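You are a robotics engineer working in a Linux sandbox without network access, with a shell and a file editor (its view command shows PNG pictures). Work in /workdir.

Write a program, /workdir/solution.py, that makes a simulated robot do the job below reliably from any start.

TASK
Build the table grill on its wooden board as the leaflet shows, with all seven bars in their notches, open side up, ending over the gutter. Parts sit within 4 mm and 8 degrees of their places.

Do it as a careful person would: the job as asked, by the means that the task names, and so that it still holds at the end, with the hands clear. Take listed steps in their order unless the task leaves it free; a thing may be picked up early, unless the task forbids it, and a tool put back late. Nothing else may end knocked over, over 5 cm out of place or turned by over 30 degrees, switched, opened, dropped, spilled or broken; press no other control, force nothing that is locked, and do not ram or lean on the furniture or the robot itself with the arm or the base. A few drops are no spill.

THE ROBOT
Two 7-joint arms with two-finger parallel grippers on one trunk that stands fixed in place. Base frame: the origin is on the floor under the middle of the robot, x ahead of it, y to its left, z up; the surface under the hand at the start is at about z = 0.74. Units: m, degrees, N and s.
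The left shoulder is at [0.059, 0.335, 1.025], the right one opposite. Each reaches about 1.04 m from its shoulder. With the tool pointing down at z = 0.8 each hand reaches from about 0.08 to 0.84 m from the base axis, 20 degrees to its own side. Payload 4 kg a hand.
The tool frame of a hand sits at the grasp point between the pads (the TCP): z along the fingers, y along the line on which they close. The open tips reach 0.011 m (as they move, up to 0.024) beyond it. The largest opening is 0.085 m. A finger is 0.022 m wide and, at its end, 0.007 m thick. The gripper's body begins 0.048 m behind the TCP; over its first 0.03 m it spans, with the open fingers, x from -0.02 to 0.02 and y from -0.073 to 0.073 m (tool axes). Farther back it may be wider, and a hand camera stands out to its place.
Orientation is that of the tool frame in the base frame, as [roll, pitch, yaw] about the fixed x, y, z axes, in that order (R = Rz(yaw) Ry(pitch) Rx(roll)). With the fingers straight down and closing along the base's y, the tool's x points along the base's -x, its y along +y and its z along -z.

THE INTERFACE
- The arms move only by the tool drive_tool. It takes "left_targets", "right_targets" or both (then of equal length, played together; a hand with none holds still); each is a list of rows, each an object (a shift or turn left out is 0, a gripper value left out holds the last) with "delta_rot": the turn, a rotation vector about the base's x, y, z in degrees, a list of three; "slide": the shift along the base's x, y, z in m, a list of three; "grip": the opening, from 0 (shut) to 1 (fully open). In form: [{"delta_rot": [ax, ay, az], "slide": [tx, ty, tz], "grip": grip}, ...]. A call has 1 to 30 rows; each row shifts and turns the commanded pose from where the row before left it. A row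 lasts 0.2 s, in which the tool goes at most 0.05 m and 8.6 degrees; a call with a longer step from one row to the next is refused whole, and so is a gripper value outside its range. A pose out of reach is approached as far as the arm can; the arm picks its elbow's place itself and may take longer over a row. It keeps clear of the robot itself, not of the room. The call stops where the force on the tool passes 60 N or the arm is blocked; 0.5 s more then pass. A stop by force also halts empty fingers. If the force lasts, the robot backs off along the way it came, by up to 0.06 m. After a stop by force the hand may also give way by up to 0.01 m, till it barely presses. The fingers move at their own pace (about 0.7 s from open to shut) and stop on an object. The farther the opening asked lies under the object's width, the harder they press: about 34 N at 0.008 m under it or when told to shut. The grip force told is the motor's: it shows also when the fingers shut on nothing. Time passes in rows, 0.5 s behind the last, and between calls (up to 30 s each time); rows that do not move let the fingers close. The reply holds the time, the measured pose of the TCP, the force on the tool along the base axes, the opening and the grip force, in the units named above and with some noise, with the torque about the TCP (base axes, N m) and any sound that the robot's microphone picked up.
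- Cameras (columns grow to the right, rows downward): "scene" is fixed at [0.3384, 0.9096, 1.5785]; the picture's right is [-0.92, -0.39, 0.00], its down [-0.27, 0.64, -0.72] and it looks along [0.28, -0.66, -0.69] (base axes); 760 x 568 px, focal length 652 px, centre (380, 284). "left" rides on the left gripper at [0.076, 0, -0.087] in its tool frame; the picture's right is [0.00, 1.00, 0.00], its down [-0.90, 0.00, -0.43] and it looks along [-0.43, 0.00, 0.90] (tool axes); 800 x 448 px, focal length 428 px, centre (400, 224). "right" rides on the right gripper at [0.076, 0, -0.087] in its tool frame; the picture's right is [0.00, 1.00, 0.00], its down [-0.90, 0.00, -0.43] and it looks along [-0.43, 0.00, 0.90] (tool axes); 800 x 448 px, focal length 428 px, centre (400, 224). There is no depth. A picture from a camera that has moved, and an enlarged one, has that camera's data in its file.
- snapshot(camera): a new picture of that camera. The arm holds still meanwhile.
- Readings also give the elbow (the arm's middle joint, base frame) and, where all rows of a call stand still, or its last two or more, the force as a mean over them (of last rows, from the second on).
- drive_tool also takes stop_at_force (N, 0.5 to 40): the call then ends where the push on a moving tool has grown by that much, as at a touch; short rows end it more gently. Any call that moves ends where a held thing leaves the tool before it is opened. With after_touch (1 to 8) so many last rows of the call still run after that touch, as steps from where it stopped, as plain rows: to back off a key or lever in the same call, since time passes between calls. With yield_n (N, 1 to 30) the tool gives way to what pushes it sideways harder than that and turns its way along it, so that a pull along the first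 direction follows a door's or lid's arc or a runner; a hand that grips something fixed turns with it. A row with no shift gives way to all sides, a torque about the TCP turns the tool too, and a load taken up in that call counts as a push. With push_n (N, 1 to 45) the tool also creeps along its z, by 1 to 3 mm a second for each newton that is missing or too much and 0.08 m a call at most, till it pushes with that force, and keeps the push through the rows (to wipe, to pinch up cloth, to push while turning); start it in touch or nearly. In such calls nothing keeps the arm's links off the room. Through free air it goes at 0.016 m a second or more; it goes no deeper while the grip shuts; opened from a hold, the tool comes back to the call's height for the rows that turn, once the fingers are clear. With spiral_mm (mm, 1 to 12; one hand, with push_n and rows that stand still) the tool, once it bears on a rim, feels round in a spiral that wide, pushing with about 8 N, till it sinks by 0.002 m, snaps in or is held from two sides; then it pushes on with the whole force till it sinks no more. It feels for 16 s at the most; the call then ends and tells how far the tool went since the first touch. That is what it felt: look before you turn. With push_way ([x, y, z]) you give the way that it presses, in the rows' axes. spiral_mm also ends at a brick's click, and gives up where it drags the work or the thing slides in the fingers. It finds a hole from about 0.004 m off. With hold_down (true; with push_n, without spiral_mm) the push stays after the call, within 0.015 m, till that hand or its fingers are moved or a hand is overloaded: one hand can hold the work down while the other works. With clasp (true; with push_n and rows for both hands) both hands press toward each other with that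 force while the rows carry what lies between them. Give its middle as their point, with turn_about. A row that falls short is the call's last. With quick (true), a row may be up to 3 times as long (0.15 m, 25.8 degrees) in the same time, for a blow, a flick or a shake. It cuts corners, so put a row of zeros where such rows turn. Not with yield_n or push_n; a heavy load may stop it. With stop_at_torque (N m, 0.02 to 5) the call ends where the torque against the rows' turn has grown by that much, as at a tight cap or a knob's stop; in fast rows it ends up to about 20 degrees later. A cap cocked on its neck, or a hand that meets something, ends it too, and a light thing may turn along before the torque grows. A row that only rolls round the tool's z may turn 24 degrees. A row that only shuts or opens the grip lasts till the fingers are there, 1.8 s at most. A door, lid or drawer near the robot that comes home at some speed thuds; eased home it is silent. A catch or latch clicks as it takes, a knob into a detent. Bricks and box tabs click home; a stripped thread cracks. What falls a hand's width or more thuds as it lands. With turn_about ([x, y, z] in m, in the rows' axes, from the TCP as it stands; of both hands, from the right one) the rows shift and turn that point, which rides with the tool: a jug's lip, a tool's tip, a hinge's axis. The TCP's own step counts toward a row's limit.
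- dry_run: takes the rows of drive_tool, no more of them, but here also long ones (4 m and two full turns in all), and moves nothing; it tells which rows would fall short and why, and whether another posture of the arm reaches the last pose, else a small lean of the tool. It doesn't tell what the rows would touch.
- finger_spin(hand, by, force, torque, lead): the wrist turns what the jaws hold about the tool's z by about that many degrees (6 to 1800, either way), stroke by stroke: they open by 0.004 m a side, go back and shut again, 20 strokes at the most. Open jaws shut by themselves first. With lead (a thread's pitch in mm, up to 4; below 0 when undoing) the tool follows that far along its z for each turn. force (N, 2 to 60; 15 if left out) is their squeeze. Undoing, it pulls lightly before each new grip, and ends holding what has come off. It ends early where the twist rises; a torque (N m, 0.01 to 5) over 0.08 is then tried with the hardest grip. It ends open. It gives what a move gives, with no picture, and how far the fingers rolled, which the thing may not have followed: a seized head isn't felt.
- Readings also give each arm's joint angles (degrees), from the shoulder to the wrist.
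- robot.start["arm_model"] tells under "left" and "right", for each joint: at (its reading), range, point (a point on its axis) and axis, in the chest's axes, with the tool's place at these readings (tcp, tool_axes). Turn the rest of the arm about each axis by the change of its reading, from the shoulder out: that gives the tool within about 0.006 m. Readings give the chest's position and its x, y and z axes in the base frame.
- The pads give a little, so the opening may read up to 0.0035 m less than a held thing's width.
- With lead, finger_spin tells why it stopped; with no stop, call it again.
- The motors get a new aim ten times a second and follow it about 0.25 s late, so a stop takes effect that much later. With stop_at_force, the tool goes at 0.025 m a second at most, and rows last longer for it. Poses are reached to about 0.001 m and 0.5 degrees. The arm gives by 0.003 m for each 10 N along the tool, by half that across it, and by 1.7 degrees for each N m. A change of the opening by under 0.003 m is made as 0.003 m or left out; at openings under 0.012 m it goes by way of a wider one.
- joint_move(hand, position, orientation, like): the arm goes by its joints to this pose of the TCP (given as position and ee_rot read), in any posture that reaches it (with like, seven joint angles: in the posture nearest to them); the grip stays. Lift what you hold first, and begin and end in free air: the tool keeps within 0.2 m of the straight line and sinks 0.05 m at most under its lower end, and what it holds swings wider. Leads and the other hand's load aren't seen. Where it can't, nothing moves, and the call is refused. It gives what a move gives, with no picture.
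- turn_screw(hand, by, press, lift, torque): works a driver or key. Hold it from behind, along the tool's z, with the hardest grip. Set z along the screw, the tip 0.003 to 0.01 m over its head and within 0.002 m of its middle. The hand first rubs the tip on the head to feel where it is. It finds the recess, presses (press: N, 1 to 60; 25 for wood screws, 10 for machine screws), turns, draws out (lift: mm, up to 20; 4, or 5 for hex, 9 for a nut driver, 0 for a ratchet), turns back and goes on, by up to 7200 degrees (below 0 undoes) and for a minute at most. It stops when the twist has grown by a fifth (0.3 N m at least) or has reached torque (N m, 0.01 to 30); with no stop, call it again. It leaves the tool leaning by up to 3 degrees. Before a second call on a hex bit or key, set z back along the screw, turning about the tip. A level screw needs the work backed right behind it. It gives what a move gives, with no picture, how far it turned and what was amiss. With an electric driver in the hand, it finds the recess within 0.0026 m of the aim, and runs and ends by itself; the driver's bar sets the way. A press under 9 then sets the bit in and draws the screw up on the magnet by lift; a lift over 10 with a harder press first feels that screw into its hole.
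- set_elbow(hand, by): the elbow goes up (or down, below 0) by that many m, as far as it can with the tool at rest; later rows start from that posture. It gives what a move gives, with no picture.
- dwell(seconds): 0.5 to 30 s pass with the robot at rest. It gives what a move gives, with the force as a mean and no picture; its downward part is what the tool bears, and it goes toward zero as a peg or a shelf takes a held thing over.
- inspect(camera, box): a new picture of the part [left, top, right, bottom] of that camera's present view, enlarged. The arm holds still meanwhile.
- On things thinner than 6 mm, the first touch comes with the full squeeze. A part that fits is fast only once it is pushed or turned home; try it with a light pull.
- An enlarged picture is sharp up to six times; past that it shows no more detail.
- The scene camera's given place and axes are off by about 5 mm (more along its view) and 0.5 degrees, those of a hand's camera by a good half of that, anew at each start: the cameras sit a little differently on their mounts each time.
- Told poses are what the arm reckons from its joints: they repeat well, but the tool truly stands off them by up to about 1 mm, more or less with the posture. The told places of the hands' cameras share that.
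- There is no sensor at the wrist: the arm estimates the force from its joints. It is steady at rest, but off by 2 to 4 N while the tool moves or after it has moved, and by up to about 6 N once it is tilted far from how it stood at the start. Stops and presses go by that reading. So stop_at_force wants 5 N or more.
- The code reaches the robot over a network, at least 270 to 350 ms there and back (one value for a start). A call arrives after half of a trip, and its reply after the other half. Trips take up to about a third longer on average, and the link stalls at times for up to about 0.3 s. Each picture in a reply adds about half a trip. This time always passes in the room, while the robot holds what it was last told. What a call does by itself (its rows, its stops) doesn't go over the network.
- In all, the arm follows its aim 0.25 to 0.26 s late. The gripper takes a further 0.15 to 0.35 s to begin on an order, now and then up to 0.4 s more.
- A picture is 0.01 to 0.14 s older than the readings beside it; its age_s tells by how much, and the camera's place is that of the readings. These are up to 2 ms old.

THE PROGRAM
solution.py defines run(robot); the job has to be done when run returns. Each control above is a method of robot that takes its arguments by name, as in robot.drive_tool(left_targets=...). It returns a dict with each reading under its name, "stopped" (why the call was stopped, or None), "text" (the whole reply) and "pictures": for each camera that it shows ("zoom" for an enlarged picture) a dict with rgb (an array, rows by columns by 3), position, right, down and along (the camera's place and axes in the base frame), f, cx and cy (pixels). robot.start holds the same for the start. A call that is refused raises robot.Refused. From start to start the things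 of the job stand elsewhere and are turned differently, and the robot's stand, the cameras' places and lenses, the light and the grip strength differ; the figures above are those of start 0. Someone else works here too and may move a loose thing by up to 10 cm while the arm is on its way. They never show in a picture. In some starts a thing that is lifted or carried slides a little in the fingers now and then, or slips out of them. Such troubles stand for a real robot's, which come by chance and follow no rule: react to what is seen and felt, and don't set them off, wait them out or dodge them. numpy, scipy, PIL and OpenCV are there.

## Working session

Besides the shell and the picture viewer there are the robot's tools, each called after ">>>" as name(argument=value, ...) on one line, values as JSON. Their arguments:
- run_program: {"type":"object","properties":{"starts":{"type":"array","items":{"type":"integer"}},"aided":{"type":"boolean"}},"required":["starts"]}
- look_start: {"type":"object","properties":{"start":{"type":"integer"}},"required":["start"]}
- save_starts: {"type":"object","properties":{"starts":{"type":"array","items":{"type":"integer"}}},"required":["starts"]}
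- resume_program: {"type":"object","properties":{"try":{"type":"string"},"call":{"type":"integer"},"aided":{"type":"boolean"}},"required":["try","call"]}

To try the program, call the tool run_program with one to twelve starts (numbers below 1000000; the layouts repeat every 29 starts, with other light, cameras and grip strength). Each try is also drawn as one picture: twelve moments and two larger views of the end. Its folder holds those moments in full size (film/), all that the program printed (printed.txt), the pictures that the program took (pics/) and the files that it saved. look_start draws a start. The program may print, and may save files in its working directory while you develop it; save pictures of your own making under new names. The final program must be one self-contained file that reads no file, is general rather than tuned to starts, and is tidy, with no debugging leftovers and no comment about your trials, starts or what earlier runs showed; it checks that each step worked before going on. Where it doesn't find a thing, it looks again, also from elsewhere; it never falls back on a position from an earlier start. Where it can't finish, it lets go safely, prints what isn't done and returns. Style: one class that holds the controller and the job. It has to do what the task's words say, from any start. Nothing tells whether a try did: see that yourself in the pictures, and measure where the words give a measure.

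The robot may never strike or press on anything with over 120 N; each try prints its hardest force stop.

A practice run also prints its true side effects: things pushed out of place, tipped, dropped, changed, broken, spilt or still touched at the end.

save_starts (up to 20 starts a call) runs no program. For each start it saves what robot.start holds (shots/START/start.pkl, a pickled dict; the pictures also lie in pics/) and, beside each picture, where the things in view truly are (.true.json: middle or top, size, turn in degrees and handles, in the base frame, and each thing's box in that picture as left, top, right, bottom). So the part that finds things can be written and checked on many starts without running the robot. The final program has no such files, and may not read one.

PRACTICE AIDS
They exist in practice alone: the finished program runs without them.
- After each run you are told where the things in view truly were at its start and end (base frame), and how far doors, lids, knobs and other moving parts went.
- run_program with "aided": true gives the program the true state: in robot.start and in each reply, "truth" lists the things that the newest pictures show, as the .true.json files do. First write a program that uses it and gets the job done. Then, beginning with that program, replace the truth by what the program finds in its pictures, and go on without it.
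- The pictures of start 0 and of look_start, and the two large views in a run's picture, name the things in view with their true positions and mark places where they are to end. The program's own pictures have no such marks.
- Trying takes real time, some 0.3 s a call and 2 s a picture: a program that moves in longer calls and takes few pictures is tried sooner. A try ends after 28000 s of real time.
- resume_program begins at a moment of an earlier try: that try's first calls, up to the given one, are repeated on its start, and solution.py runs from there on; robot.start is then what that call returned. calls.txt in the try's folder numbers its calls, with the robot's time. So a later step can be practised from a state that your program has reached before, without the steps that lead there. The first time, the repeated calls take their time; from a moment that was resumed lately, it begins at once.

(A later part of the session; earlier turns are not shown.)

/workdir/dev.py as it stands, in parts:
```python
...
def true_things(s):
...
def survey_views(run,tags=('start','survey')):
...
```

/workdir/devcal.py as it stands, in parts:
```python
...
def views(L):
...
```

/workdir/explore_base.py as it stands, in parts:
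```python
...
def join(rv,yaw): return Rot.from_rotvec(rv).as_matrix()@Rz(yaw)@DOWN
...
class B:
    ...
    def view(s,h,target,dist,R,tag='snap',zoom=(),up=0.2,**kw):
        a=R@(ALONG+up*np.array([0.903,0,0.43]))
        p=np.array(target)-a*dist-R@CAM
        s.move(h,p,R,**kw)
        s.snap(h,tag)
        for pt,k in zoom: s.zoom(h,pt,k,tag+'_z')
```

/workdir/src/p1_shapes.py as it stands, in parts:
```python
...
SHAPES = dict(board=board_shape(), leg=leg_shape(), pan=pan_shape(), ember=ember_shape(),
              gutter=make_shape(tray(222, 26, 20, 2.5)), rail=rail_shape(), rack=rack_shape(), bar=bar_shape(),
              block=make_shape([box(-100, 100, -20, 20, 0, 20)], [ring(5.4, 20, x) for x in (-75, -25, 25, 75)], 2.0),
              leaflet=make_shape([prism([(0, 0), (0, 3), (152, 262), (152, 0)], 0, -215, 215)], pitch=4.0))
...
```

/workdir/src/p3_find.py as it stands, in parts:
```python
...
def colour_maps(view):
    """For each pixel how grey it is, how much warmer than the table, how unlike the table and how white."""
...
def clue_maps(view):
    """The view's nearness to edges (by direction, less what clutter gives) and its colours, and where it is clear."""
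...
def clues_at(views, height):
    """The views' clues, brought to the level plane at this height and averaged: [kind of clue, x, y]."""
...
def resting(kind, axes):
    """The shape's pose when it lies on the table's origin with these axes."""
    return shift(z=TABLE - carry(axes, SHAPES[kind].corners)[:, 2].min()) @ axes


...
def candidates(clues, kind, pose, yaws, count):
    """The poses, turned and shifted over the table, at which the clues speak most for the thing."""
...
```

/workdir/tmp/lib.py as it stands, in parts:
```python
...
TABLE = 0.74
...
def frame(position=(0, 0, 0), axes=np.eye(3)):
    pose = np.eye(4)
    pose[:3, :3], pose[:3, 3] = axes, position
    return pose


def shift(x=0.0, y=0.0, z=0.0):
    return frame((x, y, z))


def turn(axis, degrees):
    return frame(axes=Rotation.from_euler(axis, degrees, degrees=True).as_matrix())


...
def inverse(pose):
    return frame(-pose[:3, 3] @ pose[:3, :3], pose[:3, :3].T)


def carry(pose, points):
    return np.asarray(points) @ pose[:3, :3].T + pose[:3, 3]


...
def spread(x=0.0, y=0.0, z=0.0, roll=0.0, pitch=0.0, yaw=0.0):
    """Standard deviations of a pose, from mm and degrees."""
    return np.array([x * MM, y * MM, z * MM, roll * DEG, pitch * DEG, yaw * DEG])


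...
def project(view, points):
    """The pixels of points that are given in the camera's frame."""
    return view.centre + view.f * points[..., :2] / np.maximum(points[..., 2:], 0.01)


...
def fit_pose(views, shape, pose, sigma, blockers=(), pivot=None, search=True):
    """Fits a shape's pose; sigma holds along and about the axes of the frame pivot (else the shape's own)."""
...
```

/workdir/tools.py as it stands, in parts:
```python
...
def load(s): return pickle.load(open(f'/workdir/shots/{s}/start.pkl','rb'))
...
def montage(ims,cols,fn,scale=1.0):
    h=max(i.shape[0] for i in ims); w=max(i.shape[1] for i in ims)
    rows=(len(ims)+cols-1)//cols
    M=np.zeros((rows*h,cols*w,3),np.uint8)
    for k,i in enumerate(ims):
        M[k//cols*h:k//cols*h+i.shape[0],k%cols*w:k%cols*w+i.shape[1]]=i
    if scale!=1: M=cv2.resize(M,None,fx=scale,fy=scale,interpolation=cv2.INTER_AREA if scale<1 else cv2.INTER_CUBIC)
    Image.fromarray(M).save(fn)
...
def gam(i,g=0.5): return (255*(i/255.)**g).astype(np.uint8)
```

```bash
cd /workdir && cat src/p2_vision.py src/p3_find.py src/p4_arms.py
```

```text
# ---------------------------------------------------------------- fitting shapes to pictures

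BINS = 12
RANDOM = np.random.default_rng(0)


def make_view(picture, eye):
    """A picture with its camera's pose, its gradients and the distances to its edges, by direction."""
    smooth = cv2.GaussianBlur(picture["rgb"].astype(np.float32), (0, 0), 0.9)
    gx, gy = (cv2.Sobel(smooth, cv2.CV_32F, *order, scale=0.125) for order in ((1, 0), (0, 1)))
    xx, yy, xy = (gx * gx).mean(2), (gy * gy).mean(2), (gx * gy).mean(2)
    size, angle = np.sqrt(np.hypot(xx - yy, 2 * xy)), 0.5 * np.arctan2(2 * xy, xx - yy)
    faint = np.maximum(0.02 * (cv2.GaussianBlur(smooth.mean(2), (0, 0), 3) + 25), 2.5 * np.median(size))
    scaled = np.minimum(100 * size / faint, 20000)
    dx, dy = ((scaled * part(angle)).astype(np.int16) for part in (np.cos, np.sin))
    distances = np.empty((2, BINS) + size.shape, np.uint8)
    for strong, (low, high) in enumerate(((90, 140), (220, 300))):
        edges = cv2.Canny(dx, dy, low, high, L2gradient=True) > 0
        for k in range(BINS):
            along = np.abs((angle / np.pi * BINS - k + BINS / 2) % BINS - BINS / 2) < 1.2
            distance = cv2.distanceTransform((~(edges & along)).astype(np.uint8), cv2.DIST_L2, 3)
            distances[strong, k] = np.minimum(distance * 4, 255)
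    distances[..., [0, -1], :] = distances[..., [0, -1]] = 255
    return SimpleNamespace(rgb=picture["rgb"], eye=eye, f=picture["f"], gx=gx, gy=gy, faint=faint,
                           centre=np.array([picture["cx"], picture["cy"]]) - 0.5, distances=distances,
                           size=np.array(size.shape[::-1]), blockers=[])


def project(view, points):
    """The pixels of points that are given in the camera's frame."""
    return view.centre + view.f * points[..., :2] / np.maximum(points[..., 2:], 0.01)


def sample(image, pixels, mode=cv2.INTER_LINEAR):
    pixels = pixels.astype(np.float32)
    return cv2.remap(image, pixels[..., 0], pixels[..., 1], mode, borderMode=cv2.BORDER_REPLICATE)


def hidden(points, shape, pose):
    """Which points (camera frame) lie behind the shape at this pose (camera frame)."""
    back = inverse(pose)
    eye = back[:3, 3]
    rays = points @ back[:3, :3].T
    covered = np.zeros(len(points), bool)
    with np.errstate(divide="ignore", invalid="ignore"):
        a, b = (shape.low - eye) / rays, (shape.high - eye) / rays
        near = np.flatnonzero(np.minimum(a, b).max(1).clip(0) <= np.maximum(a, b).min(1).clip(None, 1))
        for planes in shape.planes if len(near) else ():
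            slope = rays[near] @ planes[:, :3].T + 1e-12
            meet = -(planes[:, :3] @ eye + planes[:, 3]) / slope
            covered[near] |= np.where(slope < 0, meet, 0).max(1) < np.where(slope > 0, meet, 1).min(1).clip(None, 1)
    return covered


def visible_edges(view, shape, pose, blockers):
    """The shape's edge points that show in the view, their normals in the picture and their weights.

    The shape's pose is in the camera's frame; blockers are (shape, pose in the base frame).
    """
    points = carry(pose, shape.points)
    facing = np.einsum("ijk,ik->ij", shape.normals @ pose[:3, :3].T, unit(points)) < 0
    outline = (facing[:, 0] != facing[:, 1]) & ~shape.hollow
    pixels = project(view, points)
    index = np.flatnonzero((outline | (facing.any(1) & ~shape.rounded)) & (points[:, 2] > 0.03)
                           & ((pixels > 4) & (pixels < view.size - 5)).all(1))
    lifted = carry(pose, shape.points[index] + 0.4 * MM * shape.outward[index])
    covered = hidden(lifted, shape, pose)
    for other, place in list(blockers) + view.blockers:
        covered |= hidden(lifted, other, inverse(view.eye) @ place)
    index = index[~covered]
    along = project(view, points[index] + MM * shape.tangents[index] @ pose[:3, :3].T) - pixels[index]
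    length = np.linalg.norm(along, axis=1) * points[index, 2] / (view.f * MM)
    weights = np.where(outline | shape.drawn, 1.0, np.where(shape.hollow, 0.25, 0.5))[index] * length.clip(0, 1)
    return index, unit(along)[:, ::-1] * (1, -1), weights


def linearise(term, x, free):
    """A term's visible edge points at the parameters x: where they show and how they move with x."""
    view, shape, place, blockers = term
    pose = place(x)
    index, normals, weights = visible_edges(view, shape, pose, blockers)
    points = carry(pose, shape.points[index])
    pixels = project(view, points)
    steps = np.eye(len(x))[free] * 1e-4
    slopes = np.stack([project(view, carry(place(x + step), shape.points[index])) - pixels for step in steps], -1) / 1e-4
    bins = np.round(np.arctan2(normals[:, 1], normals[:, 0]) / np.pi * BINS).astype(int) % BINS
    return SimpleNamespace(view=view, pixels=pixels, normals=normals, weights=weights, slopes=slopes, bins=bins,
                           scale=view.f * MM / points[:, 2], points=shape.points[index])


def edge_match(edges, pixels, pick, blur):
    """How well (0 to 1) each of the picked edge points meets a picture's edge, were it at these pixels."""
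    width, height = edges.view.size
    spots = np.rint(pixels).astype(np.int32)
    flat = (edges.bins[pick] * height + spots[..., 1].clip(0, height - 1)) * width + spots[..., 0].clip(0, width - 1)
    table = np.exp(-0.5 * (np.arange(256) / (4 * blur)) ** 2).astype(np.float32)
    table[255] = 0
    return sum(share * table[level.ravel()[flat]] for share, level in zip((0.6, 0.4), edges.view.distances))


def coarse_search(lines, offset, sigma):
    """The step of the parameters that brings most edge points onto edges, by ever narrower random trials."""
    total = sum(len(edges.weights) for edges in lines)
    picks = []
    for edges in lines:
        pull = (np.einsum("ij,ijk->ik", edges.normals, edges.slopes) ** 2) * edges.weights[:, None]
        chance = (pull / (pull.sum(0) + 1e-9)).sum(1) + 1e-12
        count = int(np.ceil(400 * len(chance) / total))
        picks.append(RANDOM.choice(len(chance), count, p=chance / chance.sum()))
    sway = np.sqrt(np.mean(np.concatenate([(edges.slopes * sigma) ** 2 for edges in lines]).sum(1), axis=0))
    width = np.linalg.norm(sway)
    finest = max(0.9, 0.25 * np.mean(np.concatenate([edges.scale for edges in lines])))
    steps = np.vstack([np.zeros(len(sigma)), RANDOM.normal(size=(1500, len(sigma))) * sigma - offset])
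    while True:
        width = max(0.55 * width, finest)
        blur = max(0.4 * width, finest)
        score = -0.004 * (((steps + offset) / sigma) ** 2).sum(1)
        for edges, pick in zip(lines, picks):
            moved = edges.pixels[pick] + (steps @ edges.slopes[pick].reshape(-1, len(sigma)).T).reshape(len(steps), -1, 2)
            score += edge_match(edges, moved, pick, blur).sum(1) / 400
        best = steps[np.argsort(-score)[:40]]
        if width <= finest:
            return best[0]
        jump = np.minimum(0.5 * width / (sway + 1e-9), 0.6) * sigma
        noise = RANDOM.normal(size=(600, len(sigma))) * (RANDOM.random((600, len(sigma))) < 0.6)
        steps = np.vstack([best, np.repeat(best, 15, 0) + noise * jump])


def edge_offsets(edges):
    """For each edge point the distances (pixels) to the edges across it, and how clear each of them is."""
    view = edges.view
    reach = np.arange(-7, 7.1, 0.5)
    line = edges.pixels[:, None] + reach[:, None] * edges.normals[:, None]
    along = edges.normals[:, None, ::-1] * (1, -1)
    gx, gy = (sum(sample(image, line + k * along) for k in (-1.5, 0, 1.5)) / 3 for image in (view.gx, view.gy))
    nx, ny = edges.normals[:, 0, None, None], edges.normals[:, 1, None, None]
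    across, lengthwise = (np.sqrt((part ** 2).mean(2)) for part in (gx * nx + gy * ny, gx * ny - gy * nx))
    before, here, after = across[:, :-2], across[:, 1:-1], across[:, 2:]
    peak = (here > before) & (here >= after) & (here > 2 * lengthwise[:, 1:-1])
    strength = (here / sample(view.faint, line[:, 1:-1])) ** 2
    offsets = reach[1:-1] + np.where(peak, 0.25 * (before - after) / np.minimum(before - 2 * here + after, -1e-9), 0)
    return offsets, peak * strength / (strength + 3)


def fit(terms, sigma, search=True):
    """The parameters (about 0, with these standard deviations) at which the shapes fit their pictures best.

    A term is (view, shape, function from the parameters to the shape's pose in the camera's frame,
    blockers). Also gives the share of the edges that were met, and the number of edge points in view.
    """
    free = np.flatnonzero(sigma)
    x, prior = np.zeros(len(sigma)), sigma[free]
    for stage in ("coarse", "coarse", "fine", "fine", "rate")[0 if search else 2:]:
        lines = [edges for edges in (linearise(term, x, free) for term in terms) if len(edges.weights) >= 8]
        if not lines:
            return x, 0.0, 0
        weights = np.concatenate([edges.weights for edges in lines])
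        if stage == "coarse":
            x[free] += coarse_search(lines, x[free], prior)
        elif stage == "fine":
            offsets, clear = map(np.concatenate, zip(*map(edge_offsets, lines)))
            slopes = np.concatenate([np.einsum("ij,ijk->ik", edges.normals, edges.slopes) for edges in lines])
            noise = np.hypot(0.5, 0.15 * np.concatenate([edges.scale for edges in lines]))
            step = np.zeros(len(free))
            for slack in (2.0, 1.6, 1.3, 1.0, 1.0, 1.0):
                gaps = offsets - (slopes @ step)[:, None]
                belief = clear * np.exp(-0.5 * (gaps / (slack * noise[:, None])) ** 2)
                belief *= (0.15 * weights / noise ** 2 / (belief.sum(1) + 0.15))[:, None]
                system = slopes.T * belief.sum(1) @ slopes + np.diag(prior ** -2)
                step = np.linalg.solve(system, slopes.T @ (belief * offsets).sum(1) - x[free] / prior ** 2)
            x[free] += step
    met = np.concatenate([edge_match(edges, edges.pixels, slice(None), max(1.2, 0.3 * edges.scale.mean()))
                          for edges in lines])
    return x, float(met @ weights ** 2 / (weights @ weights)), len(weights)


def fit_pose(views, shape, pose, sigma, blockers=(), pivot=None, search=True):
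    """Fits a shape's pose; sigma holds along and about the axes of the frame pivot (else the shape's own)."""
    pivot = pose if pivot is None else pivot
    rest = inverse(pivot) @ pose
    terms = [(view, shape, lambda x, seen=inverse(view.eye) @ pivot: seen @ twist(x) @ rest, blockers)
             for view in views]
    x, quality, count = fit(terms, sigma, search)
    return SimpleNamespace(pose=pivot @ twist(x) @ rest, quality=quality, count=count, step=x)



# ---------------------------------------------------------------- finding things on the table

CELL = 0.002
GRID_X, GRID_Y = np.arange(0.26, 1.1, CELL), np.arange(-0.74, 0.82, CELL)
GREY, WARM, ODD, WHITE = range(BINS, BINS + 4)
COLOURS = dict(board=WARM, pan=GREY, leaflet=WHITE, ember=ODD, gutter=ODD, rail=GREY, bar=GREY, leg=GREY)


def ramp(value, low, high):
    return np.clip((value - low) / (high - low), 0, 1)


def colour_maps(view):
    """For each pixel how grey it is, how much warmer than the table, how unlike the table and how white."""
    smooth = cv2.GaussianBlur(view.rgb.astype(np.float32), (0, 0), 1.0)
    warmth, light = np.log((smooth[..., 0] + 14) / (smooth[..., 2] + 14)), smooth[..., 1]
    wood = (light > np.median(light)) & (warmth > 0.2)
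    warmth, light = (image / np.median(image[wood] if wood.any() else image) for image in (warmth, light))
    grey, warm = ramp(warmth, 0.75, 0.45), ramp(warmth, 1.25, 1.6)
    return [grey, warm, np.max([grey, warm, ramp(light, 0.6, 0.35)], 0), grey * ramp(light, 0.6, 0.9)]


def clue_maps(view):
    """The view's nearness to edges (by direction, less what clutter gives) and its colours, and where it is clear."""
    nearness = np.exp(-0.5 * (np.arange(256, dtype=np.float32) / 8) ** 2)
    edges = 0.4 * nearness[view.distances[0]] + 0.6 * nearness[view.distances[1]]
    maps = [np.clip(image - 0.7 * cv2.blur(image, (41, 41)), 0, 1) for image in edges] + colour_maps(view)
    clear = np.ones(view.rgb.shape[:2], np.uint8)
    for shape, pose in view.blockers:
        for piece in shape.pieces:
            points = carry(inverse(view.eye) @ pose, piece)
            if points[:, 2].min() > 0.02:
                cv2.fillConvexPoly(clear, cv2.convexHull(project(view, points).astype(np.int32)), 0)
    clear[[0, -1]] = clear[:, [0, -1]] = 0
    return (255 * np.array(maps)).astype(np.uint8), cv2.erode(clear, np.ones((5, 5), np.uint8))


def clues_at(views, height):
    """The views' clues, brought to the level plane at this height and averaged: [kind of clue, x, y]."""
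    total = np.zeros((BINS + 4, len(GRID_X), len(GRID_Y)), np.uint16)
    seen = np.zeros(total.shape[1:], np.float32)
    angles = np.arange(BINS) * np.pi / BINS
    for view in views:
        back = inverse(view.eye)
        points = carry(back, np.stack(np.broadcast_arrays(GRID_X[::8, None], GRID_Y[::8], height), -1))
        rough = project(view, points)
        inside = np.argwhere(((rough > -40) & (rough < view.size + 40)).all(-1))
        if not len(inside):
            continue
        area = tuple(slice(8 * low, 8 * high + 1) for low, high in zip(inside.min(0), inside.max(0)))
        points = carry(back, np.stack(np.broadcast_arrays(GRID_X[area[0], None], GRID_Y[area[1]], height), -1))
        column, row = np.moveaxis(np.rint(project(view, points)).clip(0, view.size - 1).astype(np.int32), -1, 0)
        maps, clear = view.clues
        weight = clear[row, column]
        flat, slope = row * view.size[0] + column, (points[::8, ::8, :2] / points[::8, ::8, 2:]).astype(np.float32)
        for k, way in enumerate(np.c_[-np.sin(angles), np.cos(angles), 0 * angles] @ back[:3, :3].T):
            along = way[:2] - slope * way[2]
            bins = np.rint(np.arctan2(-along[..., 0], along[..., 1]) / np.pi * BINS).astype(np.int32) % BINS
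            bins = cv2.resize(bins, flat.shape[::-1], interpolation=cv2.INTER_NEAREST)
            total[(k,) + area] += maps.ravel()[bins * clear.size + flat] * weight
        total[(slice(BINS, None),) + area] += maps[BINS:, row, column] * weight
        seen[area] += weight
    return (total / (seen + 0.3)).astype(np.uint8)


def resting(kind, axes):
    """The shape's pose when it lies on the table's origin with these axes."""
    return shift(z=TABLE - carry(axes, SHAPES[kind].corners)[:, 2].min()) @ axes


def template(shape, pose):
    """What the shape shows from above: points on its edges with their directions, and points on its top."""
    eye = frame((0, 0, 3), DOWN)
    above = SimpleNamespace(eye=eye, f=1000, centre=np.zeros(2) + 500, size=np.zeros(2) + 1000, blockers=[])
    index, _, weights = visible_edges(above, shape, inverse(eye) @ pose, [])
    ways = shape.tangents[index] @ pose[:3, :3].T
    angles = np.arctan2(-ways[:, 0], ways[:, 1])
    bins = np.rint(angles / np.pi * BINS).astype(int) % BINS
    chance = weights ** 2 / np.sqrt(np.bincount(bins, weights ** 2)[bins] + 10)
    pick = np.searchsorted(np.cumsum(chance), (np.arange(72) + 0.5) / 72 * chance.sum())
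    inner = RANDOM.uniform(shape.low, shape.high, (6000, 3))
    inner = carry(pose, inner[depth_outside(shape.planes, inner) < 0])
    top = inner[~hidden(carry(inverse(eye), inner + 3 * MM * UP), shape, inverse(eye) @ pose)]
    return carry(pose, shape.points[index[pick]]), angles[pick], top[:24]


def candidates(clues, kind, pose, yaws, count):
    """The poses, turned and shifted over the table, at which the clues speak most for the thing."""
    points, angles, top = template(SHAPES[kind], pose)
    margin = int(np.linalg.norm(np.vstack([points, top])[:, :2], axis=1).max() / CELL) + 2
    best, best_yaw = (np.zeros((len(GRID_X), len(GRID_Y)), np.float32) for _ in range(2))

    def gather(spots, channels, yaw):
        total = np.zeros(np.add(best.shape, 2 * margin), np.uint16)
        for (i, j), z, channel in zip(margin - np.rint(carry(turn("z", yaw), spots)[:, :2] / CELL).astype(int),
                                      spots[:, 2], channels):
            total[i:i + len(GRID_X), j:j + len(GRID_Y)] += clues(z)[channel]
        return total[margin:-margin, margin:-margin] / np.float32(255 * len(spots))

    for yaw in yaws:
        score = gather(points, np.rint((angles / np.pi + yaw / 180) * BINS).astype(int) % BINS, yaw)
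        if kind in COLOURS:
            score *= 0.15 + gather(top, [COLOURS[kind]] * len(top), yaw)
        best_yaw[score > best] = yaw
        np.maximum(best, score, out=best)
    peaks = np.argwhere((best == cv2.dilate(best, np.ones((9, 9), np.uint8))) & (best > 0.02))
    peaks = peaks[np.argsort(-best[tuple(peaks.T)])[:count]]
    return [(best[i, j], shift(GRID_X[i], GRID_Y[j]) @ turn("z", best_yaw[i, j]) @ pose) for i, j in peaks]


# ---------------------------------------------------------------- the arms' reach

SIDE = dict(left=1, right=-1)
SHOULDER = {hand: np.array([0.059, 0.335 * side, 1.025]) for hand, side in SIDE.items()}
UPPER_ARM, FOREARM, WRIST = 0.4208, 0.3143, 0.3095
DOWN = np.diag([-1.0, 1.0, -1.0])
MOUNT = frame((0.076, 0, -0.087), np.array([(0, 1, 0), (-0.903, 0, -0.42964), (-0.42964, 0, 0.903)]).T)


def to_posture(hand, pose):
    """A tool pose as its position, its lean (two angles) and its yaw within the range of the last joint."""
    way = pose[:3, 2]
    lean = unit((way[1], -way[0], 0)) * np.arccos(np.clip(-way[2], -1, 1))
    yaw = heading(twist(np.r_[0, 0, 0, -lean])[:3, :3] @ pose[:3, :3] @ DOWN)
    arm = pose[:3, 3] - WRIST * way - SHOULDER[hand]
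    stop = np.degrees(np.arctan2(arm[1], arm[0])) - 20 * SIDE[hand]
    return np.r_[pose[:3, 3], lean[:2] / DEG, stop + (yaw - stop) % 360]


def from_posture(posture):
    return twist(np.r_[posture[:3], posture[3:5] * DEG, 0]) @ turn("z", posture[5]) @ frame(axes=DOWN)


def between(hand, start, end, step=0.04, angle=7.0):
    """The poses of a straight move, from the first step to the end."""
    a, b = to_posture(hand, start), to_posture(hand, end)
    count = int(np.ceil(max(np.linalg.norm((b - a)[:3]) / step, np.linalg.norm((b - a)[3:]) / angle, 1e-6)))
    return [from_posture(a + (b - a) * k / count) for k in range(1, count + 1)]


def rows_along(start, poses):
    return [dict(slide=(b[:3, 3] - a[:3, 3]).tolist(), delta_rot=rotation_between(a, b).tolist())
            for a, b in zip([start] + poses, poses)]
```

```bash
cd /workdir && cat dev.py tools.py tmp/exp_survey.py tmp/t1.py devcal.py
```

```text
import glob,time
from tools import *
_src=''.join(open(f).read() for f in sorted(glob.glob('/workdir/src/p*.py')))
open('/workdir/tmp/lib.py','w').write(_src)
import sys; sys.path.insert(0,'/workdir/tmp')
from lib import *
def overlay(view,items,scale=1,crop=None,g=0.7,blockers=()):
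    im=cv2.resize(gam(view.rgb,g),None,fx=scale,fy=scale,interpolation=cv2.INTER_CUBIC); allp=[]
    for k,(shape,pose) in enumerate(items):
        P=inverse(view.eye)@pose; idx,n,w=visible_edges(view,shape,P,[it for j,it in enumerate(items) if j!=k]+list(blockers))
        px=(project(view,carry(P,shape.points[idx]))+.5)*scale-.5; allp.append(px)
        for p,ww in zip(np.rint(px).astype(int),w): cv2.circle(im,(int(p[0]),int(p[1])),int(scale>=3),(0,255,0) if ww>.55 else (255,0,255),-1)
    if crop is not None:
        px=np.vstack(allp)
        if len(px):
            lo=np.maximum(px.min(0)-crop,0).astype(int); hi=(px.max(0)+crop).astype(int); im=im[lo[1]:hi[1],lo[0]:hi[0]]
    return im
def fmt(T): 
    return '[%.1f %.1f %.1f | %.2f %.2f %.2f]'%(*(T[:3,3]*1000),*Rot.from_matrix(T[:3,:3]).as_euler('xyz',degrees=True))
def oldview(v,C=None,c=None): return make_view(v,frame(v['cc'] if c is None else c,v['Cc'] if C is None else C))
KIND={'wooden grill board':'board','steel grill leg':'leg','black fire pan':'pan','brown ember pan':'ember','brass grease gutter':'gutter','notched rail':'rail','steel channel bar':'bar'}
def true_things(s):
    out=[]
    for t in truth(s):
        k=KIND[t['name']]; c=np.array(t['centre']); T=turn('z',t['yaw']+(90 if k=='bar' else 0)); T[:3,3]=c
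        if k=='leg':
            if c[2]<0.76: T=T@turn('y',90)
        else: T[2,3]=t['foot_top_z'][0]
        if k=='pan': T=T@shift(0,0.016,0)
        out.append((k,T))
    return out
def survey_views(run,tags=('start','survey')):
    L=pickle.load(open(f'/workdir/runs/{run}/views.pkl','rb')); out=[]
    for h in HANDS:
        Vs=[v for v in L if v['h']==h and v['tag'] in tags]; views=[make_view(v,MOUNT) for v in Vs]; P=np.eye(4)
        for search in (True,False):
            terms=[(v,pads_shape(round(w['w'],1))[0],lambda x:inverse(MOUNT)@P@twist(x),[(pads_shape(round(w['w'],1))[1],P)]) for v,w in zip(views[:3 if search else 9],Vs)]
            P=P@twist(fit(terms,spread(4,3,4,.2,.15,.2),search)[0])
        for v,w in zip(views,Vs): v.eye=w['tool']@inverse(P)@MOUNT; v.blockers=[(gripper_shape(round(w['w']),False),w['tool'])]; v.hand=h; v.tool=w['tool']
        out+=views
    return out
import pickle, json, numpy as np, cv2, glob, os
from PIL import Image
def load(s): return pickle.load(open(f'/workdir/shots/{s}/start.pkl','rb'))
def truth(s):
    out=[]
    for c in('scene','left','right'):
        for t in json.load(open(f'/workdir/shots/{s}/pics/000_{c}.true.json'))['things']:
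            if not any(o['name']==t['name'] and o['centre']==t['centre'] for o in out): out.append(t)
    return out
def montage(ims,cols,fn,scale=1.0):
    h=max(i.shape[0] for i in ims); w=max(i.shape[1] for i in ims)
    rows=(len(ims)+cols-1)//cols
    M=np.zeros((rows*h,cols*w,3),np.uint8)
    for k,i in enumerate(ims):
        M[k//cols*h:k//cols*h+i.shape[0],k%cols*w:k%cols*w+i.shape[1]]=i
    if scale!=1: M=cv2.resize(M,None,fx=scale,fy=scale,interpolation=cv2.INTER_AREA if scale<1 else cv2.INTER_CUBIC)
    Image.fromarray(M).save(fn)
def loadpic(fn):
    d=json.load(open(fn[:-4]+'.json')); d['rgb']=np.array(Image.open(fn).convert('RGB')); return d
from scipy.spatial.transform import Rotation as Rot
np.set_printoptions(suppress=True,linewidth=170,precision=4)
def loadlog(d): return pickle.load(open(f'/workdir/runs/{d}/log.pkl','rb'))
def gam(i,g=0.5): return (255*(i/255.)**g).astype(np.uint8)

import pickle,time
class X:
    def __init__(s,robot): s.robot=robot; s.state=robot.start; s.log=[]
    def tool(s,h): return frame(s.state[h+'_position'],Rotation.from_euler('xyz',s.state[h+'_ee_rot'],degrees=True).as_matrix())
    def drive(s,goals,grip=None,**kw):
        rows={}
        for h,ps in goals.items():
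            poses=[s.tool(h)]
            for p in ps: poses+=between(h,poses[-1],p)
            rows[h]=rows_along(poses[0],poses[1:])
        n=max(map(len,rows.values()))+1
        for h,r in rows.items():
            r+=[dict(slide=[0,0,0]) for _ in range(n-len(r))]
            if grip is not None: r[0]['grip']=grip/85
        for i in range(0,n,30): s.state=s.robot.drive_tool(**{h+'_targets':r[i:i+30] for h,r in rows.items()},**kw)
        for h,ps in goals.items(): print(h,np.round(ps[-1][:3,3],3),np.round((s.tool(h)-ps[-1])[:3,3]*1000,1),np.round(rotation_between(ps[-1],s.tool(h)),2),s.state['stopped'],s.state[h+'_joint angles'],s.state['clock'])
    def snap(s,h,tag):
        P=s.robot.snapshot(camera=h)['pictures'][h]
        s.log.append(dict(P,tag=tag,h=h,tool=s.tool(h),w=s.state[h+'_opening']*1000))
def down_view(x,y,z=TABLE+0.43,yaw=180):
    T=from_posture(np.r_[0,0,0,0,0,yaw])@turn('y',25.4)
    T[:3,3]=np.array([x,y,z])-T[:3,:3]@MOUNT[:3,3]
    return T
def run(robot):
    s=X(robot)
    for h in HANDS: s.log.append(dict(robot.start['pictures'][h],tag='start',h=h,tool=s.tool(h),w=s.state[h+'_opening']*1000))
    first=True
    for x,yl,yr in((0.47,0.42,-0.12),(0.70,0.42,-0.12),(0.70,0.14,-0.42),(0.47,0.14,-0.42)):
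        s.drive(dict(left=[down_view(x,yl)],right=[down_view(x,yr)]),grip=20 if first else None); first=False
        for h in HANDS: s.snap(h,'survey')
    for h in HANDS:
        o='right' if h=='left' else 'left'
        for k,yaw in enumerate((90,270) if h=='left' else (270,90)):
            T=from_posture(np.r_[0.6,0.06,1.0,0,0,yaw])
            s.drive({h:[T],o:[down_view(0.5,0.45*SIDE[o])]} if k==0 else {h:[T]},grip=50 if k else None); s.snap(h,'extra')
        s.drive({h:[down_view(0.5,0.45*SIDE[h])]})
    pickle.dump(s.log,open('views.pkl','wb'))
from dev import *
import sys
for s in (5,0,9):
    views=survey_views(f'006_start{s}'); t=time.time()
    for v in views: v.clues=clue_maps(v)
    lev=lru_cache(None)(lambda k:clues_at(views,TABLE+0.004*k)); clues=lambda z:lev(round((z-TABLE)/0.004))
    TT=true_things(s)
    for kind,pose,yaws,n in [('board',resting('board',np.eye(4)),np.arange(0,180,3),2),('pan',resting('pan',np.eye(4)),np.arange(0,360,3),2),('ember',resting('ember',np.eye(4)),np.arange(0,180,3),2),('gutter',resting('gutter',np.eye(4)),np.arange(0,180,3),3),('block',resting('block',np.eye(4)),np.arange(0,180,3),3),('rail',shift(z=.748),np.arange(0,180,2),4),('bar',resting('bar',np.eye(4)),np.arange(0,180,3),10),('leg',resting('leg',np.eye(4)),[0],7),('leg',resting('leg',turn('y',90)),np.arange(0,180,10),3)]:
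        C=candidates(clues,kind,pose,yaws,n)
        d=lambda P:min([np.linalg.norm((P-T)[:3,3]) for k,T in TT if k==kind]+[.999])*1000
        print(s,kind,' '.join('%.2f(%d)'%(q,d(P)) for q,P in C),'t %.1f'%(time.time()-t),lev.cache_info().currsize)
    if s==5:
        c=clues(0.756); montage([np.dstack([c[GREY],c[WARM],c[WHITE]])[::-1,::-1],np.dstack([c[0],c[6],c[:BINS].max(0)])[::-1,::-1]],1,'tmp/m1.png',1.6)
from tools import *
from scipy.optimize import least_squares
import itertools
NM=np.array([[0,1,0],[-0.9030,0,-0.4297],[-0.4297,0,0.9030]]).T
def views(L):
    V=[]
    for tag,S in L:
        if 'clock' in S: last=S
        for h,P in S.get('pictures',{}).items():
            if h=='scene': continue
            if h!='zoom': hand=h
            C=np.c_[P['right'],P['down'],P['along']]; U,_,Vt=np.linalg.svd(C); C=U@Vt
            V.append(dict(tag=tag,h=hand,zoom=h=='zoom',rgb=P['rgb'],C=C,c=np.array(P['position']),f=P['f'],cx=P['cx'],cy=P['cy'],
              R=Rot.from_euler('xyz',last[hand+'_ee_rot'],degrees=True).as_matrix(),p=np.array(last[hand+'_position']),w=last[hand+'_opening']))
    return V
def cam(v,x,src):
    if src=='cam': C,c=v['C'],v['c']
    else: C,c=v['R']@NM,v['p']+v['R']@[0.076,0,-0.087]
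    return C@Rot.from_rotvec(x[3:6]).as_matrix(),c+C@x[:3]
def matches(V):
    sift=cv2.SIFT_create(contrastThreshold=0.01); F=[]
    for v in V:
        g=cv2.cvtColor(v['rgb'],cv2.COLOR_RGB2GRAY); m=np.full(g.shape,255,np.uint8); m[295:,40:260]=0; m[295:,540:760]=0
        k,d=sift.detectAndCompute(g,m); F.append((np.array([a.pt for a in k])-0.25+0.5,d))
    M=[]
    for i,j in itertools.combinations(range(len(V)),2):
        mm=cv2.BFMatcher().knnMatch(F[i][1],F[j][1],k=2)
        g=[a for a,b in mm if a.distance<0.75*b.distance]
        if len(g)>5 and np.linalg.norm(V[i]['c']-V[j]['c'])>0.03: M.append((i,j,F[i][0][[a.queryIdx for a in g]],F[j][0][[a.trainIdx for a in g]]))
    return M
def rays(v,C,uv): 
    d=np.c_[(uv[:,0]-v['cx'])/v['f'],(uv[:,1]-v['cy'])/v['f'],np.ones(len(uv))]@C.T
    return d/np.linalg.norm(d,axis=1)[:,None]
def tri(V,M,cams):
    out=[]
    for i,j,a,b in M:
        (Ci,ci),(Cj,cj)=cams[i],cams[j]; da,db=rays(V[i],Ci,a),rays(V[j],Cj,b)
        n=np.cross(da,db); nn=np.linalg.norm(n,axis=1); gap=(n@(cj-ci))/nn
        t=np.einsum('ij,ij->i',np.cross(cj-ci,db),n)/nn**2
        X=ci+da*t[:,None]; out.append(np.c_[gap,X,nn])
    return np.vstack(out)
def solve(V,M,src,per=False):
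    def cams(x):
        o=[]
        for k,v in enumerate(V):
            C,c=cam(v,x,src)
            if per: e=x[6+6*k:12+6*k]; C=Rot.from_rotvec(e[3:]).as_matrix()@C; c=c+e[:3]
            o.append((C,c))
        return o
    x=np.zeros(6+(6*len(V) if per else 0))
    for th in(0.012,0.004,0.002,0.0015):
        T=tri(V,M,cams(x)); ok=(abs(T[:,0])<th)&(T[:,3]>0.72)&(T[:,3]<0.85)&(T[:,4]>0.15); pl=ok&(abs(T[:,3]-0.74)<max(th*.8,0.003))
        def res(x):
            T=tri(V,M,cams(x)); r=np.r_[T[ok,0]/0.0004,((T[:,3]-0.74)*T[:,4])[pl]/0.0006]
            r=np.sign(r)*np.sqrt(2*np.log1p(r*r/2))
            return np.r_[r,x[6:]/np.tile([5e-4]*3+[1e-3]*3,len(x)//6-1)] if per else r
        x=least_squares(res,x,x_scale=1e-3).x
    T=tri(V,M,cams(x)); print(src,per,'n',ok.sum(),pl.sum(),'x',np.round(x[:3]*1000,2),np.round(np.degrees(x[3:6]),3),'gap mad',np.median(abs(T[ok,0]))*1480,'z',np.median(T[pl,3]),np.median(abs(T[pl,3]-.74))*1480)
    if per: print(np.round(x[6:].reshape(-1,6)*[1000,1000,1000,57.3,57.3,57.3],2))
    return x,cams(x)
if __name__=='__main__':
    VV=views(loadlog('004_start0')); out={}
    for h in('left','right'):
        V=[v for v in VV if v['h']==h and not v['zoom']]; M=matches(V)
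        for src in('cam','tool'): solve(V,M,src)
        x,cs=solve(V,M,'cam',True)
        for v,(C,c) in zip(V,cs): v['Cc'],v['cc']=C,c
        out[h]=x[:6]
    for v in VV:
        if v['zoom']: v['Cc'],v['cc']=v['C']@l['C'].T@l['Cc'],l['cc']+v['c']-l['c']
        else: l=v
    pickle.dump((VV,out),open('tmp/geo0.pkl','wb'))
```

View /workdir/start0/pics/000_scene.png

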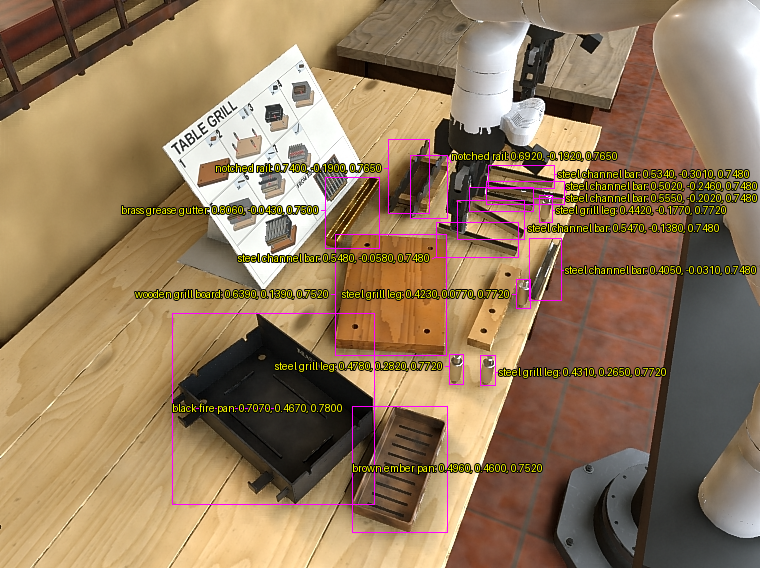

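```bash
cd /workdir && cat > tmp/t4.py <<'E'
from dev import *
L=pickle.load(open('/workdir/runs/006_start0/views.pkl','rb'))
ims=[gam(v['rgb'],0.7) for v in L if v['tag'] in('start','survey')]
montage(ims,2,'tmp/m1.png',0.9)
E
./py tmp/t4.py; ls runs; ls runs/006_start0
```

```text
002_start0
003_start0
004_start0
005_start13
006_start0
006_start1
006_start10
006_start11
006_start2
006_start3
006_start4
006_start5
006_start6
006_start7
006_start8
006_start9
calls.txt
film
film.png
pics
printed.txt
solution.py
views.pkl
```

View /workdir/tmp/m1.png

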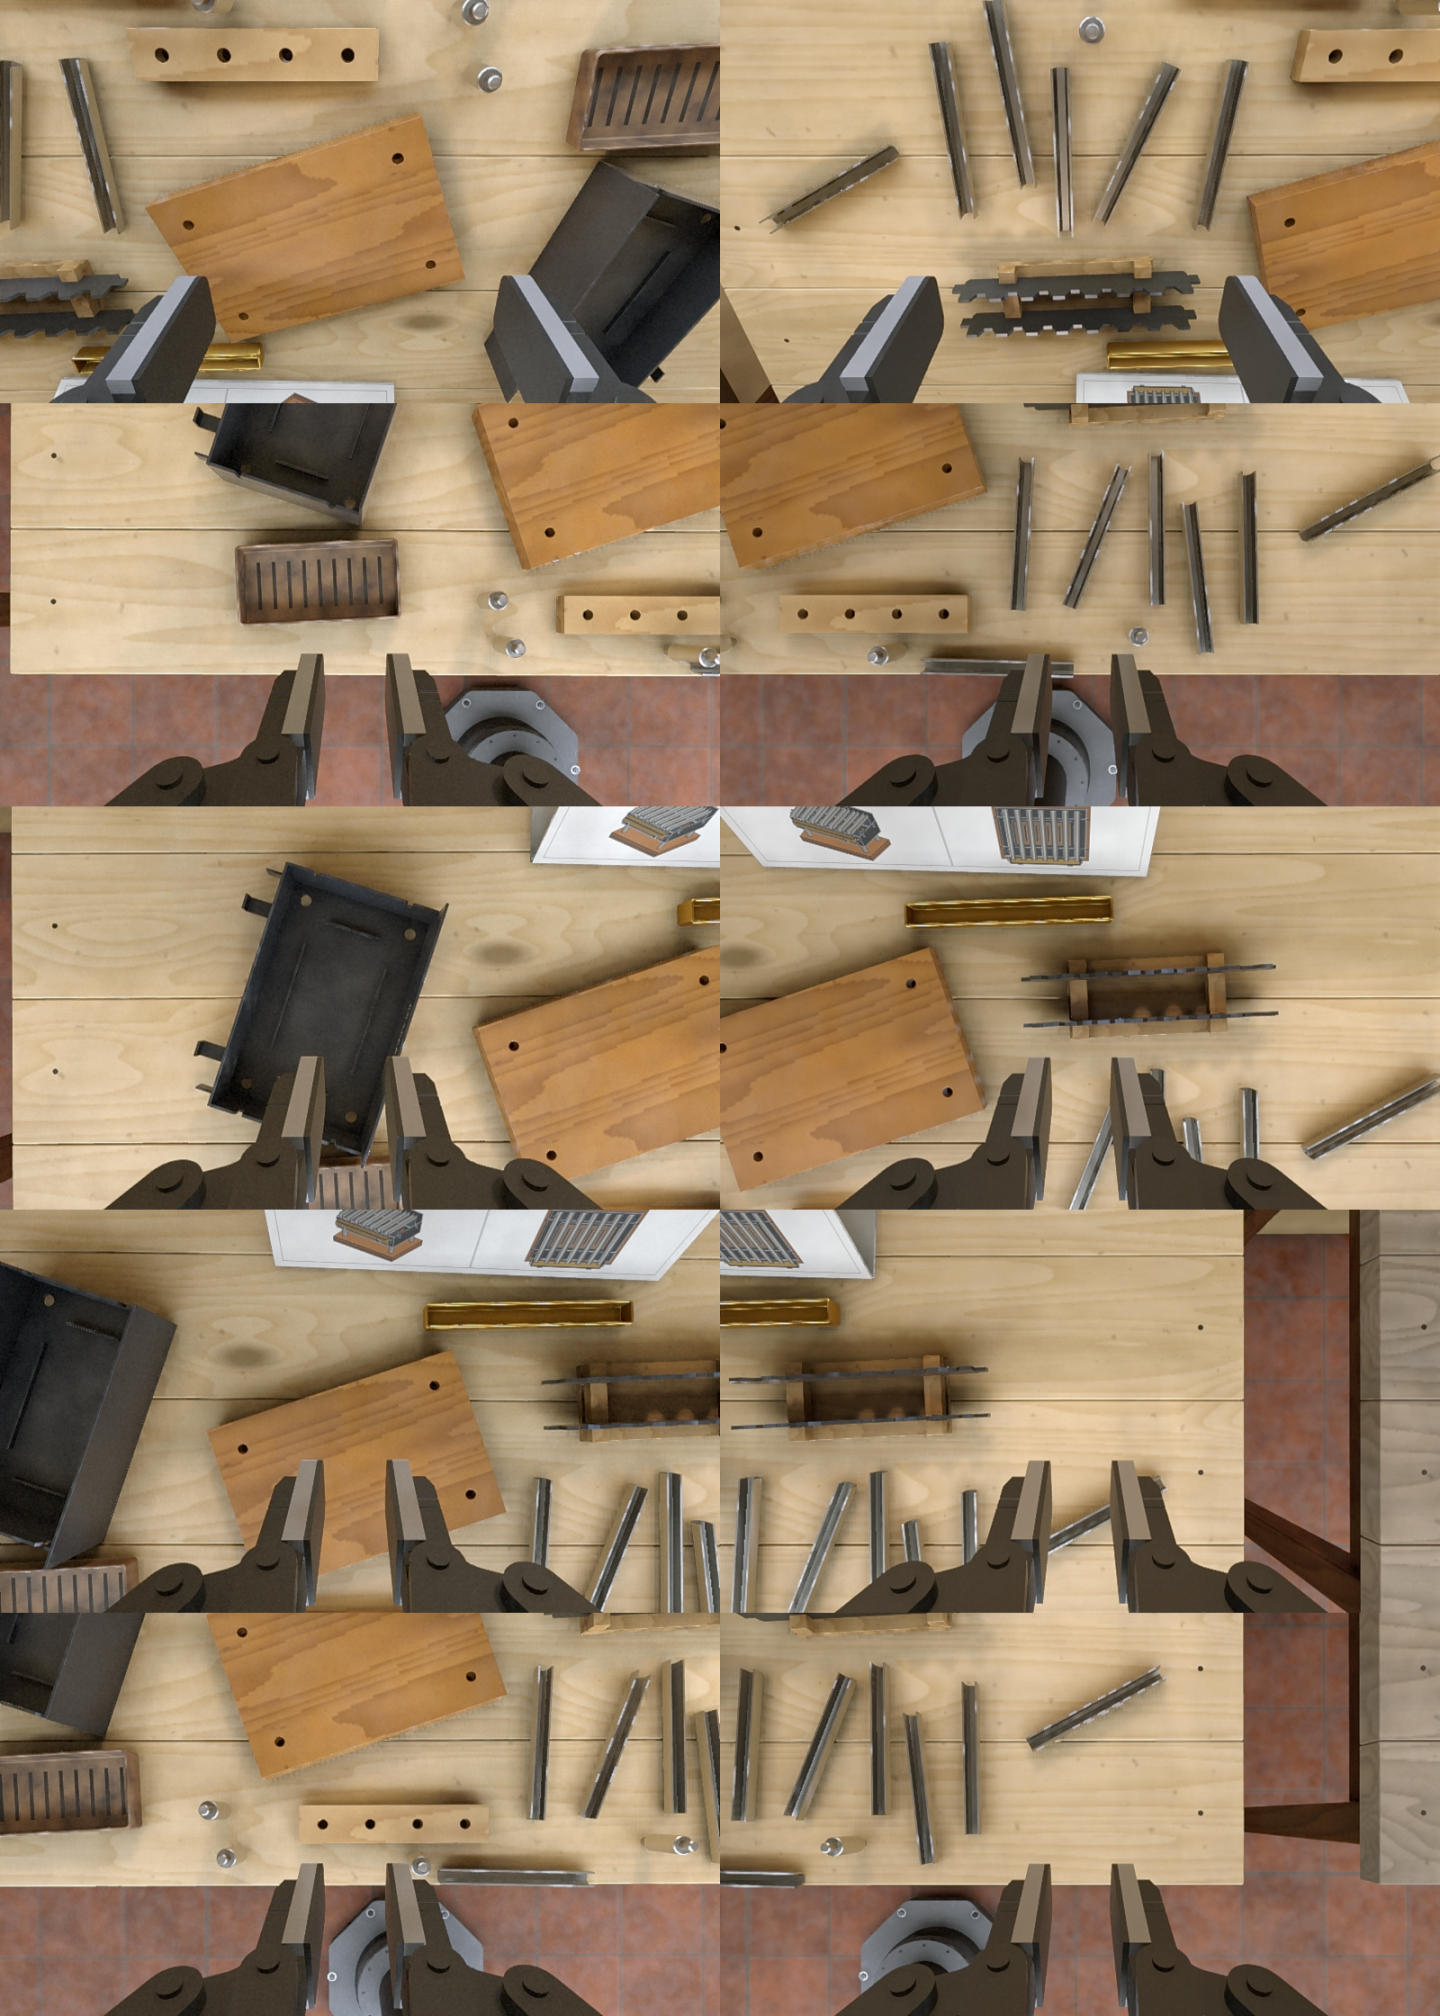

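```bash
cd /workdir && python3 - <<'E'
s=open('src/p3_find.py').read()
old=s[s.index('def clue_maps(view):'):s.index('def clues_at(')]
new='''def clue_maps(view):
    """The view's nearness to edges (by direction, less what clutter gives) and its colours."""
    nearness = np.exp(-0.5 * (np.arange(256, dtype=np.float32) / 8) ** 2)
    edges = 0.4 * nearness[view.distances[0]] + 0.6 * nearness[view.distances[1]]
    maps = [np.clip(image - 0.5 * cv2.blur(image, (61, 61)), 0, 1) for image in edges] + colour_maps(view)
    return (255 * np.array(maps)).astype(np.uint8)


def uncovered(view, blockers):
    """Which of the view's pixels show none of these shapes."""
    clear = np.ones(view.rgb.shape[:2], np.uint8)
    for shape, pose in view.blockers + blockers:
        for piece in shape.pieces:
            points = carry(inverse(view.eye) @ pose, piece)
            if points[:, 2].min() > 0.02:
                cv2.fillConvexPoly(clear, cv2.convexHull(project(view, points).astype(np.int32)), 0)
    clear[[0, -1]] = clear[:, [0, -1]] = 0
    return cv2.erode(clear, np.ones((5, 5), np.uint8))


'''
s=s.replace(old,new)
s=s.replace('def clues_at(views, height):','def clues_at(layers, height):').replace('    for view in views:\n        back = inverse(view.eye)','    for view, maps, clear in layers:\n        back = inverse(view.eye)').replace('        maps, clear = view.clues\n','')
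open('src/p3_find.py','w').write(s)
E
cat > tmp/t1.py <<'E'
from dev import *
import sys
def mk(layers):
    lev=lru_cache(None)(lambda k:clues_at(layers,TABLE+0.004*k)); return lambda z:lev(round((z-TABLE)/0.004))
for s in map(int,sys.argv[1:]):
    views=survey_views(f'006_start{s}'); t=time.time()
    maps=[clue_maps(v) for v in views]; TT=true_things(s); found=[]
    for group in ([('board',resting('board',np.eye(4)),np.arange(0,180,3),2),('pan',resting('pan',np.eye(4)),np.arange(0,360,3),2),('leaflet',resting('leaflet',np.eye(4)),np.arange(-130,-50,2),3)],[('ember',resting('ember',np.eye(4)),np.arange(0,180,3),2),('gutter',resting('gutter',np.eye(4)),np.arange(0,180,3),2),('block',resting('block',np.eye(4)),np.arange(0,180,3),2)],[('rail',shift(z=.748),np.arange(0,180,2),5),('bar',resting('bar',np.eye(4)),np.arange(0,180,3),11),('leg',resting('leg',np.eye(4)),[0],6),('leg',resting('leg',turn('y',90)),np.arange(0,180,10),2)]):
      clues=mk([(v,m,uncovered(v,found)) for v,m in zip(views,maps)])
      for kind,pose,yaws,n in group:
        C=candidates(clues,kind,pose,yaws,n)
        d=lambda P:min([np.linalg.norm((P-T)[:3,3]) for k,T in TT if k==kind]+[.999])*1000
        F=[fit_pose(views,SHAPES[kind],P,spread(3,3,0,0,0,2),found,pivot=frame(P[:3,3])) for q,P in C]
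        print(s,kind,' '.join('%.2f/%.2f(%d)'%(q,f.quality,d(f.pose)) for (q,P),f in zip(C,F)),'t %.1f'%(time.time()-t))
        if len(group)==3: found.append((SHAPES[kind],max(zip(C,F),key=lambda a:a[0][0]*a[1].quality)[1].pose))
E
./py tmp/t1.py 0 5 9
```

```text
0 board 0.59/0.58(0) 0.23/0.24(63) t 1.2
0 pan 0.37/0.53(1) 0.16/0.30(12) t 3.1
0 leaflet 0.09/0.80(999) 0.08/0.72(999) 0.07/0.69(999) t 5.6
0 ember 0.43/0.74(0) 0.42/0.65(15) t 6.5
0 gutter 0.59/0.65(0) 0.41/0.38(709) t 7.3
0 block 0.60/0.69(999) 0.43/0.50(999) t 7.7
0 rail 0.38/0.45(370) 0.37/0.46(364) 0.37/0.47(355) 0.37/0.46(348) 0.37/0.44(383) t 9.3
0 bar 0.49/0.86(0) 0.40/0.75(28) 0.38/0.69(51) 0.27/0.52(0) 0.27/0.55(85) 0.26/0.55(0) 0.24/0.52(0) 0.24/0.53(0) 0.24/0.49(114) 0.23/0.57(144) 0.21/0.56(0) t 12.3
0 leg 0.53/0.70(0) 0.51/0.60(1) 0.50/0.60(0) 0.42/0.49(0) 0.26/0.14(54) 0.25/0.00(127) t 13.2
0 leg 0.28/0.49(117) 0.27/0.49(94) t 13.5
5 board 0.50/0.60(0) 0.23/0.34(63) t 1.1
5 pan 0.28/0.50(0) 0.14/0.32(37) t 2.8
5 leaflet 0.09/0.73(999) 0.09/0.74(999) 0.08/0.49(999) t 5.3
5 ember 0.35/0.61(1) 0.32/0.51(16) t 6.4
5 gutter 0.50/0.60(2) 0.27/0.26(816) t 7.0
5 block 0.51/0.49(999) 0.35/0.34(999) t 7.5
5 rail 0.29/0.53(1) 0.28/0.66(1) 0.24/0.52(33) 0.21/0.56(32) 0.21/0.52(65) t 9.1
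5 bar 0.32/0.68(64) 0.28/0.57(1) 0.26/0.59(0) 0.25/0.52(0) 0.23/0.57(1) 0.22/0.52(0) 0.21/0.45(41) 0.21/0.53(0) 0.21/0.46(271) 0.21/0.47(272) 0.20/0.59(0) t 12.2
5 leg 0.39/0.53(2) 0.36/0.42(1) 0.31/0.54(1) 0.22/0.23(229) 0.14/0.00(296) 0.12/0.15(292) t 13.0
5 leg 0.26/0.28(234) 0.22/0.51(2) t 13.3
9 board 0.59/0.71(0) 0.25/0.36(63) t 1.1
9 pan 0.36/0.61(0) 0.14/0.32(32) t 2.9
9 leaflet 0.09/0.68(999) 0.09/0.65(999) 0.09/0.63(999) t 5.4
9 ember 0.39/0.77(0) 0.35/0.67(16) t 6.4
9 gutter 0.54/0.76(0) 0.36/0.52(793) t 7.1
9 block 0.65/0.68(999) 0.46/0.55(999) t 7.5
9 rail 0.41/0.66(1) 0.37/0.63(0) 0.32/0.55(32) 0.30/0.40(507) 0.30/0.53(32) t 9.2
9 bar 0.30/0.62(0) 0.29/0.69(0) 0.28/0.67(0) 0.26/0.39(102) 0.24/0.59(27) 0.23/0.54(24) 0.23/0.43(6) 0.22/0.52(0) 0.21/0.63(0) 0.19/0.35(190) 0.18/0.35(111) t 12.5
9 leg 0.60/0.78(0) 0.56/0.58(0) 0.50/0.57(0) 0.48/0.45(0) 0.15/0.13(59) 0.15/0.26(182) t 13.2
9 leg 0.22/0.35(112) 0.20/0.39(162) t 13.6
```

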